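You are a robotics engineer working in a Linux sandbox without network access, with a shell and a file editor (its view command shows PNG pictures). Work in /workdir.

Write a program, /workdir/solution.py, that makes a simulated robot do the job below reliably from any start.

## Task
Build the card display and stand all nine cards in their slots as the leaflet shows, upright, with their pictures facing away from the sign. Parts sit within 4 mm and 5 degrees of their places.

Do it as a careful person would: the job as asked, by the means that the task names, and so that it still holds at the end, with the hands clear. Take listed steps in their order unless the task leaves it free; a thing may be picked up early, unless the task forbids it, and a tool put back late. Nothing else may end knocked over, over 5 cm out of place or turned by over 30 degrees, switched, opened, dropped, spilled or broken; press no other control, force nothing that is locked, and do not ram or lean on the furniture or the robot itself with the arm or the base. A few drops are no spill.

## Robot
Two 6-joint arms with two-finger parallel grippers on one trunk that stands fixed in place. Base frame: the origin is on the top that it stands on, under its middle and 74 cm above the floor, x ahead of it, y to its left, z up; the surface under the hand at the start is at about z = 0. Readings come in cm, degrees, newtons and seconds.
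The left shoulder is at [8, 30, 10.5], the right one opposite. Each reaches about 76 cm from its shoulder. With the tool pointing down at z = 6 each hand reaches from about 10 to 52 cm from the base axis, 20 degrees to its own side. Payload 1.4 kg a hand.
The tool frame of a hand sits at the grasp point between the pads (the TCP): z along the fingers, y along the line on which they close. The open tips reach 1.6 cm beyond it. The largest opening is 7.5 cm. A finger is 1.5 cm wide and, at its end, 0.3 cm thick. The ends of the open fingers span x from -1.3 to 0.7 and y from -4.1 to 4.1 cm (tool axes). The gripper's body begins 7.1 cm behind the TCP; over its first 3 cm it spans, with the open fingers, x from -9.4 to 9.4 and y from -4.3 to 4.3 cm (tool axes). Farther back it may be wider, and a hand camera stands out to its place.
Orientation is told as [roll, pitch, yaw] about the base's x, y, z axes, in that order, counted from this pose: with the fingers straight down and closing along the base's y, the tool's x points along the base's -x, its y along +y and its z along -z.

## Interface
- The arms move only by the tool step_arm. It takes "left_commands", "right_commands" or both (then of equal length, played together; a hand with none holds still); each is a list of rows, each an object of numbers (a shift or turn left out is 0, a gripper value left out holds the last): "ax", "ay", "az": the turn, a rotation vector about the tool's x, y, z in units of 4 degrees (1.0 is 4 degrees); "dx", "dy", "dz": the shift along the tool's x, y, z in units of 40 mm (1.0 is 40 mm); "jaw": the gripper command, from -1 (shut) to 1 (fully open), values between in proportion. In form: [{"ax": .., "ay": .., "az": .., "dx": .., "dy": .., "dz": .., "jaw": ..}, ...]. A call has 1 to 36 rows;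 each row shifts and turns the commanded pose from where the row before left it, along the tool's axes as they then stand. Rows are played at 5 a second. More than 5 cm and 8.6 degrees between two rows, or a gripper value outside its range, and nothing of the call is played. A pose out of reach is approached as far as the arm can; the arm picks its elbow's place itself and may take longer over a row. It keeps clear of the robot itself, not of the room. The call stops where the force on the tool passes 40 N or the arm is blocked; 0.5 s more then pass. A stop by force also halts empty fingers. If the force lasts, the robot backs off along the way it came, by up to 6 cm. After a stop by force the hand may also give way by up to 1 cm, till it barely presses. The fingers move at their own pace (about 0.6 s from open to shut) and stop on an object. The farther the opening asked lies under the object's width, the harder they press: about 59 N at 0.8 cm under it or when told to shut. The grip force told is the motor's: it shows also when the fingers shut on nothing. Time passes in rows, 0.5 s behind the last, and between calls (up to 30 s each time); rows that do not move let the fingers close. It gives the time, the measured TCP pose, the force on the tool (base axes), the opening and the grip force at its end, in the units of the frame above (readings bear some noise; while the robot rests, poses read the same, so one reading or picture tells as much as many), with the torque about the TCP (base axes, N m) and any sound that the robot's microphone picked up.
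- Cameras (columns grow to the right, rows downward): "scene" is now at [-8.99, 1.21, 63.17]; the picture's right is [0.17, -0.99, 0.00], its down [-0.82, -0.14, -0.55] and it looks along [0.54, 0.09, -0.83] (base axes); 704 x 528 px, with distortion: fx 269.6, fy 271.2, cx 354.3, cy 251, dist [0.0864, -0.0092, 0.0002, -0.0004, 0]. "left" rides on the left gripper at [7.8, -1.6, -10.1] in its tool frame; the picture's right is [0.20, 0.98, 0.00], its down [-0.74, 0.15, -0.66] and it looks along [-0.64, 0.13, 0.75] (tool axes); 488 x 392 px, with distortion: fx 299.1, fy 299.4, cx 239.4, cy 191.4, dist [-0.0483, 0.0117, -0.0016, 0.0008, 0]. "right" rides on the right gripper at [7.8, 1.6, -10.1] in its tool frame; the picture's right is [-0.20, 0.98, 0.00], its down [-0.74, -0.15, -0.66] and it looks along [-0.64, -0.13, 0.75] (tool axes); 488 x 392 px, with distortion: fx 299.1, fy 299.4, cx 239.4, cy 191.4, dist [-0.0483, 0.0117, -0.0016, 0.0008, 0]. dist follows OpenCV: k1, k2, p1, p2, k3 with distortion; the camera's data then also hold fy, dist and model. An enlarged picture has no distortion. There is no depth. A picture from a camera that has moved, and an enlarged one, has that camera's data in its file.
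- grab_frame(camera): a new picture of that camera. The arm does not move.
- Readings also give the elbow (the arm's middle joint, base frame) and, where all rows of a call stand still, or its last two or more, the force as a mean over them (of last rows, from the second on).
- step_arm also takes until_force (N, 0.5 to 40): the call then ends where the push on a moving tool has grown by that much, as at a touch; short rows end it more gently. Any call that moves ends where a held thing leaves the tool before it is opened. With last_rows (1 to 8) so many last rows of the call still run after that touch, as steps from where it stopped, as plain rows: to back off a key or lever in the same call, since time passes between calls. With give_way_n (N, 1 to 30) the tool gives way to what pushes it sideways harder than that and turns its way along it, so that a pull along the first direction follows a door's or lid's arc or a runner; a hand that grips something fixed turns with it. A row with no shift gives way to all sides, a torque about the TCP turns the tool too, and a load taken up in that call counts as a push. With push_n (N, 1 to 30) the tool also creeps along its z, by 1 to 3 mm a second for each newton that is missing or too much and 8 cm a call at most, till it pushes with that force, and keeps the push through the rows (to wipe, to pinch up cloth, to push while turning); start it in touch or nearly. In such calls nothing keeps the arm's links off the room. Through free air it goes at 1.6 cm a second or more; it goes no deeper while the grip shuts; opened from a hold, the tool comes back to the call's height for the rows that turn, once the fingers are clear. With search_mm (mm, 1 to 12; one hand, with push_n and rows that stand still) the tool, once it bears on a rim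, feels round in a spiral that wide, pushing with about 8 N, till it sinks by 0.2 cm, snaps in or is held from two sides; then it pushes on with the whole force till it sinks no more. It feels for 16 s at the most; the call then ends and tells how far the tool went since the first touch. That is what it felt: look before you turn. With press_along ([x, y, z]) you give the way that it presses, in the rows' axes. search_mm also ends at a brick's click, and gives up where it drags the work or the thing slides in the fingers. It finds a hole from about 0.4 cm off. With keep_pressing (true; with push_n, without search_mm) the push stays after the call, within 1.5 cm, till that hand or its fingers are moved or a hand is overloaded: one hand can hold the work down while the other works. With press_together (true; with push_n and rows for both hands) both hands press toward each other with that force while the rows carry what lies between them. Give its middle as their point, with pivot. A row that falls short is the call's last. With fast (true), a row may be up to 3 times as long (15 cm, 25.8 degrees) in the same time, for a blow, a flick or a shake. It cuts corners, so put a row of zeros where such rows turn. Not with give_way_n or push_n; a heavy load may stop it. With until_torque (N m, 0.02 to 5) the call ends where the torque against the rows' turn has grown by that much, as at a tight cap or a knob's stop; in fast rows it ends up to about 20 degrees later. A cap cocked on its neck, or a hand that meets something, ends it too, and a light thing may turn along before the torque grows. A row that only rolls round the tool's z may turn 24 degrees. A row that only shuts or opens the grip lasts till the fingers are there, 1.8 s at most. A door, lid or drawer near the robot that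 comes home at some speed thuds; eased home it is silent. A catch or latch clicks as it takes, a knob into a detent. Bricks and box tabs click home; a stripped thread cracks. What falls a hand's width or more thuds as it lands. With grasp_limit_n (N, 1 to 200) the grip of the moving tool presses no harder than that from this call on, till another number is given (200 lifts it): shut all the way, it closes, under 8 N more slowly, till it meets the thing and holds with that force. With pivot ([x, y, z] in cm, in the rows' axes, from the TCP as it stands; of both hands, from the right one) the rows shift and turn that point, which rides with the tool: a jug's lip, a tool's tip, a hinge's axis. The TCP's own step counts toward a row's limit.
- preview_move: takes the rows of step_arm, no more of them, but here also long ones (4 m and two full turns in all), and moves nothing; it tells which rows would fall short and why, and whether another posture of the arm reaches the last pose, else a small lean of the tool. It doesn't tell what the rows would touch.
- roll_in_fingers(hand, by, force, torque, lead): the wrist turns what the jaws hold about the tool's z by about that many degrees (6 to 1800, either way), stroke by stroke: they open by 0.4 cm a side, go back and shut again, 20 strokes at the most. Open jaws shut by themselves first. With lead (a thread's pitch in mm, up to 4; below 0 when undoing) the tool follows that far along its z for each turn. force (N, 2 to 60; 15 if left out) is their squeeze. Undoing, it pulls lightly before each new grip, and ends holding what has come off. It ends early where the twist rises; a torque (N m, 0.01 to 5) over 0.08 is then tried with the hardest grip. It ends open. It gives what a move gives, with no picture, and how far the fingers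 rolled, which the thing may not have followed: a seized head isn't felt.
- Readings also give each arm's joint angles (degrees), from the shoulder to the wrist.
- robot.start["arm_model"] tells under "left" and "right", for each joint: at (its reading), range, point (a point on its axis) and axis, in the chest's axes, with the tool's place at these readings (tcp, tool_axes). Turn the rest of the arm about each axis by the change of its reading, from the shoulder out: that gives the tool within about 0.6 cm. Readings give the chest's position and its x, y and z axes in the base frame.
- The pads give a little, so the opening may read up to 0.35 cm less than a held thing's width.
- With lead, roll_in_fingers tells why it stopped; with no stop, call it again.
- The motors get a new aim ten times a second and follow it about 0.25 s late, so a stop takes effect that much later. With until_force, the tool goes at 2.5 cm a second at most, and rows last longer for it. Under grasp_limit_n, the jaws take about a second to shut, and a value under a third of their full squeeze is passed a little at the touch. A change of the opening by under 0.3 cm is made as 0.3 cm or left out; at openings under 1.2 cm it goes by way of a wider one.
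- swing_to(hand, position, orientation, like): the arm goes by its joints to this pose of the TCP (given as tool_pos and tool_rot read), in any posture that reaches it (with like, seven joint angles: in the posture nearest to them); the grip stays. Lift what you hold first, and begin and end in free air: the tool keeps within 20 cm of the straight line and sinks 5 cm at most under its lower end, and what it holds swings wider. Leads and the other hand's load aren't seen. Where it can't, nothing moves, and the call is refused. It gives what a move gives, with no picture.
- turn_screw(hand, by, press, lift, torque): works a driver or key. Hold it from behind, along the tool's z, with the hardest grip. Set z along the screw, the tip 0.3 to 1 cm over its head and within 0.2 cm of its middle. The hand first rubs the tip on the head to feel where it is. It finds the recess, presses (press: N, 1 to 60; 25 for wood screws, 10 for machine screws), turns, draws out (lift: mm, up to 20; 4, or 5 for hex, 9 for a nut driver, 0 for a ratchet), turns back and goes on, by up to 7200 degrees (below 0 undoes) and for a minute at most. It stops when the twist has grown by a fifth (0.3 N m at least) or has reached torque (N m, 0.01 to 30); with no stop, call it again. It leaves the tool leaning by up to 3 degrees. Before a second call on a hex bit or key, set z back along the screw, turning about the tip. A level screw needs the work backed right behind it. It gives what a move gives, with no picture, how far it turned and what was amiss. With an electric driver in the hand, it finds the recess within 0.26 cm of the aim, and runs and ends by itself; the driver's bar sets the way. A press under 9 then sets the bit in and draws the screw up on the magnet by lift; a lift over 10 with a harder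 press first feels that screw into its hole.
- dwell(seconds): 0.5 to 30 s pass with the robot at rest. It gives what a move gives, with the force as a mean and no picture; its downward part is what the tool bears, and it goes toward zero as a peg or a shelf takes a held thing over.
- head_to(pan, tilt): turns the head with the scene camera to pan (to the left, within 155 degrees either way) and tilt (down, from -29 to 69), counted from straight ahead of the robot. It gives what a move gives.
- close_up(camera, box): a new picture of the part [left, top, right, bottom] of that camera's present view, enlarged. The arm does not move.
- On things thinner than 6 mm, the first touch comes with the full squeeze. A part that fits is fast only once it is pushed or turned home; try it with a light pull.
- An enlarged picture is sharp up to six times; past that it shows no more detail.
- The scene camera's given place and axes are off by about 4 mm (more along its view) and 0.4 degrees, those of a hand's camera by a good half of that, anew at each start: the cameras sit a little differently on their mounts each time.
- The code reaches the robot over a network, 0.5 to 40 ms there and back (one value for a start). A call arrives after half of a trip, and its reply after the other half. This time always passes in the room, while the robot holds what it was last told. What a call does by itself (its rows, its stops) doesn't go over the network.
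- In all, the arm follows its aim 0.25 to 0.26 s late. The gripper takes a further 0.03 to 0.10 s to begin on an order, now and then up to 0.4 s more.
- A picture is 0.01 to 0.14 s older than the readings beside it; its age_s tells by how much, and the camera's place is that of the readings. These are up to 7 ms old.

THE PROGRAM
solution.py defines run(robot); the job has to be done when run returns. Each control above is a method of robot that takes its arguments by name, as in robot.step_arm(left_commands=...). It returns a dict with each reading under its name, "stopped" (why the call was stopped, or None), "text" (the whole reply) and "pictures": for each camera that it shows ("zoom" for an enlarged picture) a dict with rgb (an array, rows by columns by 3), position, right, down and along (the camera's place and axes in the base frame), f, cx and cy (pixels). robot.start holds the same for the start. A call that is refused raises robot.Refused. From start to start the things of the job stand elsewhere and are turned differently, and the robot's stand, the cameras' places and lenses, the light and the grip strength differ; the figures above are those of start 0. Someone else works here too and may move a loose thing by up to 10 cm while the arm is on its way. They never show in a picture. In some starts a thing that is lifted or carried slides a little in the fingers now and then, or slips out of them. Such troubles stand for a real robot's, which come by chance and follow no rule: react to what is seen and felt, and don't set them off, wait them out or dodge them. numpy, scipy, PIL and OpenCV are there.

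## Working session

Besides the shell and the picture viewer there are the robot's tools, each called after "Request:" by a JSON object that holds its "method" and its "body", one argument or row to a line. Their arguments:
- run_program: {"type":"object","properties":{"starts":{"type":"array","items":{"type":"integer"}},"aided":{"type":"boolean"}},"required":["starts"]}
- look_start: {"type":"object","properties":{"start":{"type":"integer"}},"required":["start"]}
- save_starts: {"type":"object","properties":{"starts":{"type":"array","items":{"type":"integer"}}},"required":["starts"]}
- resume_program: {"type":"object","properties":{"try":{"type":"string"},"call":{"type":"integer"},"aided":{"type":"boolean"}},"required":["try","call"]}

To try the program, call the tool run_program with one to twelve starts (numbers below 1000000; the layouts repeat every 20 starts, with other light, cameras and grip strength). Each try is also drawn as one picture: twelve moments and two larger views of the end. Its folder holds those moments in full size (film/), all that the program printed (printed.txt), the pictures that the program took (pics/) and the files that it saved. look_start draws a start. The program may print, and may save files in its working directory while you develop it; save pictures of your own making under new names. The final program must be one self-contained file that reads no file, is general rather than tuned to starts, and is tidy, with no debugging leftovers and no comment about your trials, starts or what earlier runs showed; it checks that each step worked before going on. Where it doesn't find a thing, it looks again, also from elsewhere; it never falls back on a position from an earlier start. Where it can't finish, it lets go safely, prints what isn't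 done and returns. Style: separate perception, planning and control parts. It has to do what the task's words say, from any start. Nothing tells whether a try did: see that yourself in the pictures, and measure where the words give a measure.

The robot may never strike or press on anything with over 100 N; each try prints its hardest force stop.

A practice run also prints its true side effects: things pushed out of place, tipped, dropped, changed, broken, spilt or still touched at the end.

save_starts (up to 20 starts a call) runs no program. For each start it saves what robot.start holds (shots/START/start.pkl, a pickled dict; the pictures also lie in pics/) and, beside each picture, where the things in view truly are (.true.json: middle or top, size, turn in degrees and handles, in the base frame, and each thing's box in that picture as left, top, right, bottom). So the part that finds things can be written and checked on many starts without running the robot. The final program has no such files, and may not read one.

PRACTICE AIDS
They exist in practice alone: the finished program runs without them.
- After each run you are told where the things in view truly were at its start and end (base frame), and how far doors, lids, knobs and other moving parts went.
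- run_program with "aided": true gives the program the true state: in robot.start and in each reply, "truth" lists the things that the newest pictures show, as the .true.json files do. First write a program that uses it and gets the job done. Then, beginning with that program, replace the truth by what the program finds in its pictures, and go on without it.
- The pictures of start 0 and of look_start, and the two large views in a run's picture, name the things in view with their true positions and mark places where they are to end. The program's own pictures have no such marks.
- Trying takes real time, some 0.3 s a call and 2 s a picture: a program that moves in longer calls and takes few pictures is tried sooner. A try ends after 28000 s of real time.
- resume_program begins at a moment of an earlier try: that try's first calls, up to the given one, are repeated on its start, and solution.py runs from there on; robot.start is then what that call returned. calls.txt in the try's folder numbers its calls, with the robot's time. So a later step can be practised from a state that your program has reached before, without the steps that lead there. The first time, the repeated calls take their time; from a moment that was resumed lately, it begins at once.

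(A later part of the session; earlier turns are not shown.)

View /workdir/runs/058_start110/film.png

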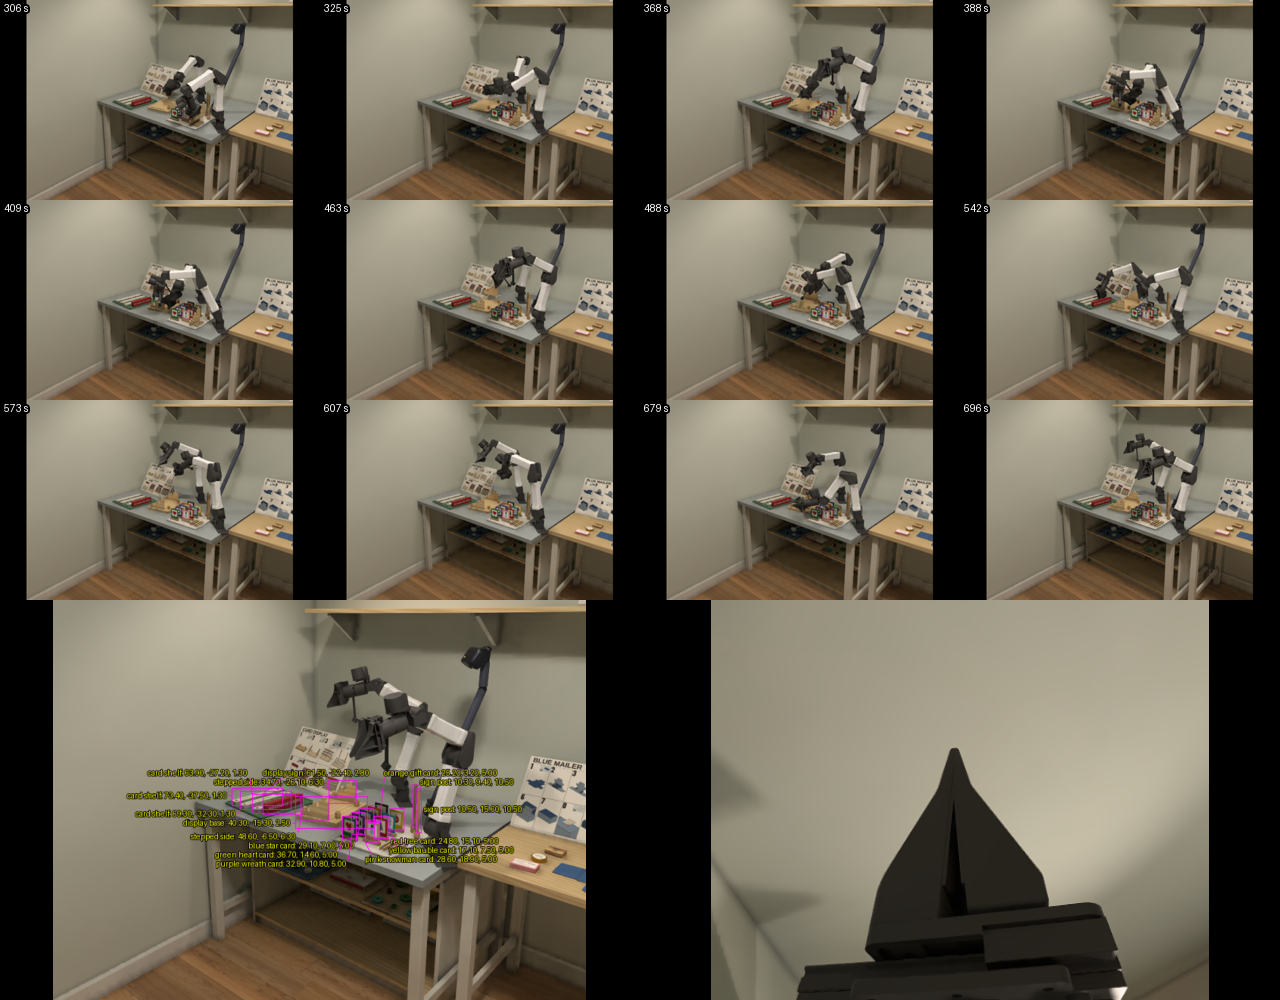

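```bash
cd /workdir/dev; python3 t86.py 058 110:278 110:280 110:282 110:284 110:286 110:288; sed -n '/^def edge_maps/,/^def outline_search/p' ../src/40_perception.py; grep -n "NEARBY\|^CELL\|LONGEST =" ../src/*.py | head; sed -n '/^def shelf_shape/,/^def post_shape/p' ../src/20_kit.py
```

```text
def edge_maps(world, view, thing, centre, height):
    """A view laid out flat at this height round a point: for each direction, how strong the edges across it are."""
    offsets = np.arange(-NEARBY - LONGEST, NEARBY + LONGEST + 1) * CELL
    points = np.stack(np.broadcast_arrays(centre[0] + offsets[:, None], centre[1] + offsets, height), -1)
    pixels = view.project(transform(inverse(view.camera.pose()), points))
    flat = np.sqrt(view.colours(pixels) + 10)
    slopes = np.stack(np.gradient(flat, axis=(0, 1)), -1)
    angles = np.arange(DIRECTIONS) * np.pi / DIRECTIONS
    across = np.linalg.norm(slopes @ np.array([np.cos(angles), np.sin(angles)]), axis=2)
    strength = np.tanh(np.maximum(across - 1.5 * np.roll(across, DIRECTIONS // 2, -1), 0) / 1.2)
    strength = ndimage.maximum_filter(strength, (2, 2, 1))
    strength = ndimage.gaussian_filter(strength, (0.7, 0.7, 0)) - ndimage.uniform_filter(strength, (9, 9, 1))
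    others = [other for other in world.things() if other is not thing and other.shape.weight]
    shown = ndimage.binary_erosion(view.shows(pixels, view.covered_by(world, others)), iterations=2)
    return np.moveaxis(strength * shown[..., None], -1, 0).astype(np.float32)


def outline_search(world, view, thing, rests, centre, count):
../src/40_perception.py:635:CELL, DIRECTIONS = 0.3, 12        # of the maps in which outlines are sought
../src/40_perception.py:636:NEARBY, LONGEST = 60, 50          # in cells: how far a thing is sought from a point, and half its greatest length
../src/40_perception.py:641:    offsets = np.arange(-NEARBY - LONGEST, NEARBY + LONGEST + 1) * CELL
../src/40_perception.py:658:    maps, found, size = {}, [], 2 * NEARBY + 1
../src/40_perception.py:681:            place = np.r_[centre[:2] + (np.array([i, j]) - NEARBY) * CELL, 0]
def shelf_shape():
    shape = Shape("cream", 2, 0.9, (0, 0, 0.8))
    shape.cuboid((-13.5, -1.8, 0), (13.5, 1.8, SHELF_HEIGHT))
    for x in (-SLOT_X, SLOT_X):
        shape.hole(x, 0, SHELF_HEIGHT, 1.05, 1.55)
    for x in (-CARD_PITCH, 0, CARD_PITCH):
        shape.hole(x, 0, SHELF_HEIGHT, 6.6, 0.55)
    for y in (-1.2, 1.2):
        shape.patch((-13, y, SHELF_HEIGHT), (13, y, SHELF_HEIGHT), 12)
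    shape.holds(list(itertools.product((-12.5, -10, -7, -3.5, 0), [0], (0.8, 1.5, 1.95, 2.25))), Y, 3.6)
    shape.holds(list(itertools.product((-12.5, -10, -7, -3.5, 0), [0], (0.1, -0.35, -0.65))), Y, 3.6, rescue=True)
    shape.holds(list(itertools.product((-12.5, -10, -7, -3.5, 0), (-1.2, 1.2), [0.8])), Z, SHELF_HEIGHT, rescue=True)
    shape.lies([0 * X, 90 * X], [X])
    return shape.done()


def post_shape():
```

View /workdir/view/a.png

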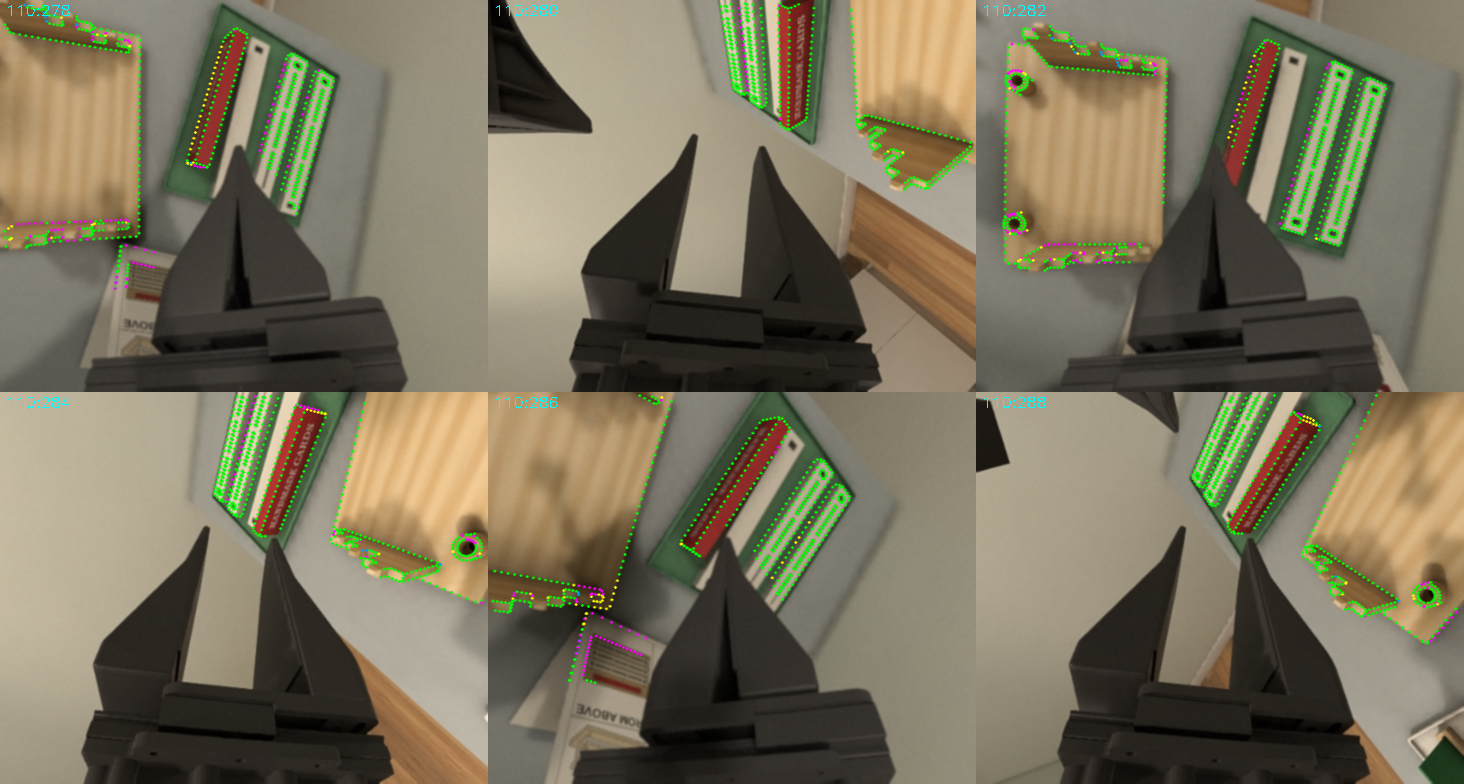

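```bash
cd /workdir; cat src/20_kit.py
```

```text
# ======================================================================================
# The kit
# ======================================================================================
# Every part's frame is at the middle of its underside, x across the display, y towards its
# back, z up. Pictures and lettering face -y.

COLOURS = {"wood": (215, 175, 120), "cream": (205, 198, 180), "sign": (165, 45, 45), "mat": (70, 110, 70),
           "tray": (200, 195, 185), "paper": (205, 198, 185), "ink": (125, 60, 55),
           "red": (150, 30, 35), "blue": (50, 75, 140), "yellow": (190, 155, 45),
           "green": (35, 100, 55), "pink": (205, 130, 140), "purple": (80, 45, 110), "orange": (200, 100, 30),
           "teal": (30, 110, 110), "black": (30, 28, 28)}
PAINTS = list(COLOURS)


def frame_points(half):
    """Points along the edges of a box."""
    grid = np.array(list(itertools.product(*(np.linspace(-h, h, 2 + int(h / 0.9)) for h in half))))
    return grid[np.isclose(np.abs(grid), half).sum(1) >= 2]


class Shape:
    """Boxes that hide and obstruct, edges to fit to pictures, coloured spots to search for, and grips."""

    def __init__(self, paint, symmetry=1, weight=0.0, middle=(0, 0, 0)):
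        self.paint, self.weight, self.middle = paint, weight, np.array(middle, float)
        self.grips, self.widths, self.rescues, self.long_axis = np.zeros((0, 4, 4)), np.zeros(0), np.zeros(0, bool), X
        self.least_merit = 22 if weight else 45      # how well it has to fit a picture to count as found
        self.turns = pose(turn=np.outer(np.arange(symmetry) * 2 * np.pi / symmetry, Z))
        self.boxes, self.halves, self.edges, self.tubes, self.spots = [], [], [], [], []

    def block(self, low, high, frame=np.eye(4)):
        self.boxes.append(frame @ pose(np.add(low, high) / 2))
        self.halves.append(np.subtract(high, low) / 2)

    def holds(self, points, closing, thickness, rescue=False):
        """Tool poses that pinch the part at these points, leaning every way. Rescue grips serve only after a fall."""
        leans = np.arange(0, 360, 6)[:, None] * DEG
        first = Z if abs(closing[2]) < 0.5 else Y
        z = np.sin(leans) * np.cross(closing, first) - np.cos(leans) * first
        flips = (1, -1) if len(self.turns) <= 2 else (1,)
        grips = np.concatenate([from_axes(np.cross(flip * closing, z), flip * closing, z, point)
                                for point in np.array(points, float) for flip in flips])
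        self.grips = np.concatenate([self.grips, grips])
        self.widths = np.r_[self.widths, np.full(len(grips), thickness)]
        self.rescues = np.r_[self.rescues, np.full(len(grips), rescue)]

    def lies(self, turns, flips):
        """The ways in which the part may lie on a level top, and the half turns that leave its outline as it is."""
        corners = np.concatenate([transform(box, frame_points(half)) for box, half in zip(self.boxes, self.halves)])
        rests = pose(turn=np.array(turns) * DEG) @ pose(-self.middle)
        self.rests = shifted(rests, -np.outer(transform(rests, corners)[..., 2].min(1), Z))
        self.twins = pose(self.middle, np.pi * np.array([0 * X, *flips])) @ pose(-self.middle)

    def edge(self, a, b, face, other_face, paint=None, hole=False, weight=1.0):
        self.edges.append(np.r_[a, b, face, other_face, PAINTS.index(paint or self.paint), hole, weight])

    def prism(self, outline, depth, paint=None):
        """The edges of an outline, anticlockwise about depth, that is drawn out along depth."""
        outline, depth = np.array(outline, float), np.array(depth, float)
        along = unit(np.roll(outline, -1, 0) - outline)
        axis = unit(depth)
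        faces = np.cross(along, axis)
        for k, (a, b) in enumerate(zip(outline, np.roll(outline, -1, 0))):
            for offset, cap in ((0, -axis), (depth, axis)):
                self.edge(a + offset, b + offset, cap, faces[k], paint)
            if np.cross(along[k - 1], along[k]) @ axis > 0.05:
                self.edge(a, a + depth, faces[k - 1], faces[k], paint)

    def cuboid(self, low, high, paint=None):
        (x0, y0, z0), (x1, y1, z1) = low, high
        self.block(low, high)
        self.prism([(x0, y0, z0), (x1, y0, z0), (x1, y1, z0), (x0, y1, z0)], (0, 0, z1 - z0), paint)

    def dish(self, low, high, rim):
        (x0, y0), (x1, y1) = low, high
        self.block((x0, y0, 0), (x1, y1, TRAY_FLOOR))
        for a, b in (((x0, y0), (x0 + 0.4, y1)), ((x1 - 0.4, y0), (x1, y1)),
                     ((x0, y0), (x1, y0 + 0.4)), ((x0, y1 - 0.4), (x1, y1))):
            self.block((*a, 0), (*b, rim))

    def hole(self, x, y, z, length, width):
        corners = np.array([(-1, -1), (1, -1), (1, 1), (-1, 1)]) * (length / 2, width / 2) + (x, y)
        for a, b in zip(corners, np.roll(corners, -1, 0)):
            self.edge((*a, z), (*b, z), Z, np.cross(Z, unit(np.r_[b - a, 0])), hole=True)

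    def drawing(self, outline, face, paint):
        """An outline on a face, with this paint on its left as it is seen."""
        for a, b in zip(outline, np.roll(outline, -1, 0)):
            self.edge(0.96 * a + 0.04 * b, 0.04 * a + 0.96 * b, face, np.cross(unit(b - a), face), paint, hole=2)

    def cylinder(self, x, y, bottom, top, radius, rim=True):
        self.block((x - radius * 0.85, y - radius * 0.85, bottom), (x + radius * 0.85, y + radius * 0.85, top))
        self.tubes.append((x, y, bottom, top, radius, radius))
        if rim:
            self.ring(x, y, top, radius, Z)

    def ring(self, x, y, z, radius, face, hole=False, corners=12):
        angles = np.linspace(0, 2 * np.pi, corners + 1)
        spokes = np.c_[np.cos(angles), np.sin(angles), 0 * angles] * radius / np.cos(np.pi / corners)
        for a, b in zip(spokes, spokes[1:]):
            self.edge(a + (x, y, z), b + (x, y, z), face, unit(a + b) * (-1 if hole else 1), hole=hole, weight=0.7)

    def patch(self, a, b, count, paint=None, weight=1.0):
        """Spots that have this paint or, with a weight below zero, any other."""
        self.spots += [np.r_[p, PAINTS.index(paint or self.paint), weight] for p in line(a, b, count)]

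    def surround(self, x, y, z, weight):
        corners = [(-x, -y, z), (x, -y, z), (x, y, z), (-x, y, z), (-x, -y, z)]
        for a, b in zip(corners, corners[1:]):
            self.patch(a, b, 6, weight=-weight)

    def done(self):
        self.boxes, self.halves = np.array(self.boxes), np.array(self.halves)
        self.skin = np.concatenate([transform(box, frame_points(half)) for box, half in zip(self.boxes, self.halves)])
        self.skin = self.skin[np.unique(np.floor(self.skin / 1.3), axis=0, return_index=True)[1]]
        self.edges = np.array(self.edges).reshape(-1, 15)
        self.spots = np.array(self.spots).reshape(-1, 5)
        return self


BASE_TOP, SLOT_FLOOR, SLOT_X, SLOT_Y = 2.0, 0.6, 12.0, -1.72
SOCKET_X, SOCKET_Y, SOCKET_TOP, SOCKET_FLOOR = 8.5, 7.6, 5.0, 2.2
STEP_RUN, STEP_TOPS, TAB_HEIGHT, TAB_TIP = 4.5, (3.4, 6.4, 9.4), 1.4, 0.6
SHELF_HEIGHT, CARD_PITCH, CARD_DEPTH = 1.6, 7.3, 1.2
POST_LENGTH, POST_TIP, SIGN_DEPTH = 20.0, 1.0, 2.5
CARD_WIDTH, CARD_THICKNESS, CARD_HEIGHT = 6.4, 0.24, 8.5
TRAY_FLOOR = 0.5


def base_shape():
    shape = Shape("wood")
    shape.cuboid((-14, -10, 0), (14, 10, BASE_TOP))
    for side in (-1, 1):
        shape.hole(side * SLOT_X, SLOT_Y, BASE_TOP, 0.96, 13.56)
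        shape.cylinder(side * SOCKET_X, SOCKET_Y, BASE_TOP, SOCKET_TOP, 1.2)
        shape.ring(side * SOCKET_X, SOCKET_Y, SOCKET_TOP, 0.78, Z, hole=True)
    for y in (-9, -3, 3, 9):
        shape.patch((-13, y, BASE_TOP), (13, y, BASE_TOP), 8)
    shape.surround(16.5, 12.5, BASE_TOP, 0.8)
    return shape.done()


def side_shape():
    shape = Shape("wood", 1, 0.55, (0, 1.4, 3.9))
    outline = [(6.55, 0), (6.75, 0.2), (6.75, STEP_TOPS[2])]
    for step in (2, 1, 0):
        y, z = (step - 1) * STEP_RUN, STEP_TOPS[step]
        shape.block((-0.45, y - STEP_RUN / 2, 0), (0.45, y + STEP_RUN / 2, z))
        shape.block((-0.45, y - 0.7, z), (0.45, y + 0.7, z + TAB_HEIGHT))
        shape.block((-0.25, y - 0.45, z + TAB_HEIGHT), (0.25, y + 0.45, z + TAB_HEIGHT + TAB_TIP))
        outline += [(y + 0.7, z), (y + 0.7, z + TAB_HEIGHT), (y - 0.7, z + TAB_HEIGHT), (y - 0.7, z),
                    (y - STEP_RUN / 2, z), (y - STEP_RUN / 2, STEP_TOPS[step - 1] if step else 0.2)]
        shape.patch((0, y - 1.5, z), (0, y + 1.5, z), 3)
    shape.prism([(-0.45, y, z) for y, z in outline + [(-6.55, 0)]], (0.9, 0, 0))
    lengths = np.array([edge[3:6] - edge[:3] for edge in shape.edges])
    under_tip = np.array([np.isclose(edge[2], np.add(STEP_TOPS, TAB_HEIGHT)).any() for edge in shape.edges])
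    for edge, faint in zip(shape.edges, under_tip & (lengths[:, 2] == 0)):
        edge[14] = 0.0 if faint else 1.0
    shape.holds([(0, y, z) for y, z in ((-5.5, 2.6), (-3.5, 2.6), (-1, 5.3), (1, 5.3), (3.5, 5), (5.5, 5), (3.5, 8.3),
                                        (5.5, 8.3), (0, 1.2), (5.5, 1.2))], X, 0.9)
    shape.holds([(x, 4.5, z) for x in (-1.3, 1.3) for z in (8.7, 9.1)], Y, 4.5, rescue=True)
    shape.holds([(x, y, 1.7) for x in (-1.3, 1.3) for y in (-6.3, -6.0)], Z, 3.4, rescue=True)
    shape.lies([90 * Y, -90 * Y], [])
    return shape.done()


def shelf_shape():
    shape = Shape("cream", 2, 0.9, (0, 0, 0.8))
    shape.cuboid((-13.5, -1.8, 0), (13.5, 1.8, SHELF_HEIGHT))
    for x in (-SLOT_X, SLOT_X):
        shape.hole(x, 0, SHELF_HEIGHT, 1.05, 1.55)
    for x in (-CARD_PITCH, 0, CARD_PITCH):
        shape.hole(x, 0, SHELF_HEIGHT, 6.6, 0.55)
    for y in (-1.2, 1.2):
        shape.patch((-13, y, SHELF_HEIGHT), (13, y, SHELF_HEIGHT), 12)
    shape.holds(list(itertools.product((-12.5, -10, -7, -3.5, 0), [0], (0.8, 1.5, 1.95, 2.25))), Y, 3.6)
    shape.holds(list(itertools.product((-12.5, -10, -7, -3.5, 0), [0], (0.1, -0.35, -0.65))), Y, 3.6, rescue=True)
    shape.holds(list(itertools.product((-12.5, -10, -7, -3.5, 0), (-1.2, 1.2), [0.8])), Z, SHELF_HEIGHT, rescue=True)
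    shape.lies([0 * X, 90 * X], [X])
    return shape.done()


def post_shape():
    shape = Shape("wood", 24, 0.14, (0, 0, 10))
    shape.cylinder(0, 0, 0, POST_LENGTH - POST_TIP, 0.6, rim=False)
    shape.block((-0.4, -0.4, POST_LENGTH - POST_TIP), (0.4, 0.4, POST_LENGTH))
    shape.tubes.append((0, 0, POST_LENGTH - POST_TIP, POST_LENGTH, 0.6, 0.3))
    shape.ring(0, 0, POST_LENGTH, 0.3, Z)
    shape.ring(0, 0, 0.03, 0.56, -Z)
    shape.patch((0, 0, 4), (0, 0, 19), 8)
    shape.holds([(0, 0, z) for z in (3, 6, 9, 12, 15, 17.5)], Y, 1.2)
    shape.holds([(x, 0, z) for x in (-1.2, -0.9, 0.9, 1.2) for z in (3, 7, 13, 17)], Y, 1.2, rescue=True)
    shape.lies([90 * X], [X])
    shape.long_axis = Z
    return shape.done()


def sign_shape():
    shape = Shape("sign", 1, 1.2, (0, 0, 2.25))
    shape.cuboid((-10.5, -1.1, 0), (10.5, 1.1, 4.5))
    for x in (-SOCKET_X, SOCKET_X):
        shape.ring(x, 0, 0, 0.72, -Z, hole=True, corners=6)
    for y in (-0.6, 0.6):
        shape.patch((-10, y, 4.5), (10, y, 4.5), 12)
    shape.holds(list(itertools.product((-9, -6, -3, 0, 3, 6, 9), [0], (2.2, 3.7))), Y, 2.2)
    shape.holds(list(itertools.product((-9, -6, -3, 0, 3, 6, 9), [0], [0.8])), Y, 2.2, rescue=True)
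    shape.holds(list(itertools.product((-9, -6, -3, 0, 3, 6, 9), (-1.2, 1.2), [2.25])), Z, 4.5, rescue=True)
    shape.lies([0 * X, 90 * X], [X])
    return shape.done()


def card_shape(paint):
    shape = Shape(paint, 1, 0.09, (0, 0, CARD_HEIGHT / 2))
    x, y = CARD_WIDTH / 2, CARD_THICKNESS / 2
    shape.cuboid((-x, -y, 0), (x, y, CARD_HEIGHT))
    shape.drawing(np.array([(-2.32, -y, 2.6), (-2.32, -y, 7.6), (2.32, -y, 7.6), (2.32, -y, 2.6)]), -Y, paint)
    shape.patch((-2.8, 0, 8.1), (2.8, 0, 8.1), 5)
    for side in (-2.8, 2.8):
        shape.patch((side, 0, 5), (side, 0, 7), 2)
    shape.holds(list(itertools.product((-2.4, -1.2, 0, 1.2, 2.4), [0], (7.3, 8.3)))
                + list(itertools.product((-2.4, 2.4), [0], (1, 3.5, 5.7))), Y, CARD_THICKNESS)
    shape.lies([90 * X], [X, Y, Z])
    return shape.done()


# The white tray's holders, and the order in which the cards come packed. Pictures decide which card is which.
CARD_HOLDERS = [(0, y) for y in (-5.4, 0, 5.4, 10.8)] + [(-8.82, y) for y in (-8.1, -2.7, 2.7, 8.1, 13.5)]
CARD_PAINTS = ["pink", "red", "teal", "yellow", "green", "purple", "blue", "orange", "black"]
SIDE_HOLDERS = [(6.6, -3.5), (10.6, -3.5)]
POST_HOLDERS = [(6.14, 14.3), (10.36, 9.71)]
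CARD_HOLDER_FLOOR, HOLDER_TOP, POST_HOLDER_TOP = 0.7, 1.85, 3.25

# How the parts come packed on the green tray.
SHELF_PLACES, SIGN_PLACE = (-6.6, 0, 6.6), -12.6

# The leaflet: the rows from the front, each from the left as seen from the front.
LEAFLET = [["red", "blue", "yellow"], ["green", "pink", "purple"], ["orange", "teal", "black"]]


def white_tray_shape():
    shape = Shape("tray")
    shape.dish((-13.4, -12.8), (13.6, 18.1), 1.5)
    for x, y in CARD_HOLDERS:
        shape.cuboid((x - 3.7, y - 0.78, TRAY_FLOOR), (x + 3.7, y + 0.78, HOLDER_TOP), "wood")
    for x, y in SIDE_HOLDERS:
        shape.block((x - 1.1, y - 5.0, TRAY_FLOOR), (x + 1.1, y + 5.0, HOLDER_TOP))
    for x, y in POST_HOLDERS:
        shape.block((x - 1.1, y - 1.1, TRAY_FLOOR), (x + 1.1, y + 1.1, POST_HOLDER_TOP))
    return shape.done()


def green_tray_shape():
    shape = Shape("mat")
    shape.dish((-15.4, -16.1), (15.4, 10.6), 1.2)
    for y in (-15, -9.9, -3.3, 3.3, 9.4):
        shape.patch((-14, y, TRAY_FLOOR), (14, y, TRAY_FLOOR), 8)
    return shape.done()


def leaflet_shape():
    """The leaflet is only in the way; it is known by the red signs and wooden bases drawn on it."""
    shape = Shape("paper")
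    shape.least_merit = 12
    lean = pose(turn=-30 * DEG * X)
    shape.block((-21, 0, 0), (21, 0.1, 29.7), lean)
    shape.block((-21, 1, 0), (21, 20, 0.2))
    shape.block((-6, 10, 0), (6, 17, 14))
    shape.prism(transform(lean, np.array([(-21, 0, 0), (-21, 0, 29.7), (21, 0, 29.7), (21, 0, 0)])), 0.1 * lean[:3, 1])
    for paint, x, z, half in (("ink", -14.4, 9.1, 2.2), ("ink", 5.7, 10.15, 2.2), ("ink", 15.2, 8.7, 3.0),
                              ("wood", -15.3, 18.4, 3.0), ("wood", 5, 3.7, 2.5), ("wood", 15.2, 3.5, 3.5)):
        for rise, weight in ((0, 1.0), (3.0 if z > 5 else -2.6, -0.8)):
            ends = transform(lean, np.array([(x - half, 0, z + rise), (x + half, 0, z + rise)]))
            shape.patch(*ends, 4, paint, weight)
    for paint, outline in (("ink", [(-17.1, 8.75), (-11.8, 8.35), (-11.7, 9.55), (-17.0, 9.95)]),
                           ("ink", [(2.85, 9.75), (8.5, 9.3), (8.6, 10.65), (2.9, 11.1)]),
                           ("wood", [(10.65, 3.2), (19.7, 3.2), (19.7, 9.45), (10.65, 9.45)])):
        shape.drawing(transform(lean, np.array([(x, 0, z) for x, z in outline])), -lean[:3, 1], paint)
    return shape.done()


# How far a part may be off, in degrees about and cm along its axes, and still find its way in.
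LEEWAY = {"side": (2.0, 2.0, 1.6, 0.2, 0.2, 0.35), "shelf": (3.0, 1.4, 1.2, 0.25, 0.25, 0.35),
          "post": (1.8, 1.8, 90, 0.2, 0.2, 0.35), "sign": (2.5, 1.6, 1.6, 0.25, 0.25, 0.35),
          "card": (3.0, 3.0, 2.5, 0.1, 0.14, 0.35)}


class Place:
    """Where a part belongs on the base, how deep it goes in, and at which points it meets which other places' parts."""

    def __init__(self, name, kind, position, depth, ends, supports=(None, None)):
        self.name, self.kind, self.local, self.depth = name, kind, pose(position), depth
        self.tolerances = np.multiply(LEEWAY[kind.split()[-1]], [DEG, DEG, DEG, 1, 1, 1])
        self.ends, self.supports = np.array([np.negative(ends), ends], float), supports
        self.part = None
        self.grab = {"shelf": 0.9, "sign": 0.9}.get(kind, 0.4)      # a part that has sunk this far has found its way


def leaflet_steps():
    """The places of the leaflet's steps, in its order."""
    sides = [Place(f"{name} side", "side", (sign * SLOT_X, SLOT_Y, SLOT_FLOOR), BASE_TOP - SLOT_FLOOR, 6.5 * Y)
             for name, sign in (("left", -1), ("right", 1))]
    shelves = [Place(f"{name} shelf", "shelf", (0, SLOT_Y + (row - 1) * STEP_RUN, SLOT_FLOOR + STEP_TOPS[row]),
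                     TAB_HEIGHT + TAB_TIP, SLOT_X * X, sides) for row, name in enumerate(("front", "middle", "back"))]
    posts = [Place(f"{name} post", "post", (sign * SOCKET_X, SOCKET_Y, SOCKET_FLOOR), SOCKET_TOP - SOCKET_FLOOR, 0 * X)
             for name, sign in (("left", -1), ("right", 1))]
    header = [Place("sign", "sign", (0, SOCKET_Y, SOCKET_FLOOR + POST_LENGTH - SIGN_DEPTH),
                    SIGN_DEPTH, SOCKET_X * X, posts)]
    slots = [(x, 0, SHELF_HEIGHT - CARD_DEPTH) for x in (-CARD_PITCH, 0, CARD_PITCH)]
    rows = [[Place(f"{paint} card", f"{paint} card", shelf.local[:3, 3] + slot,
                   CARD_DEPTH, CARD_WIDTH / 2 * X, (shelf, shelf)) for slot, paint in zip(slots, paints)]
            for shelf, paints in zip(shelves, LEAFLET)]
    return [sides] + [[shelf] for shelf in shelves] + [posts, header] + rows
```

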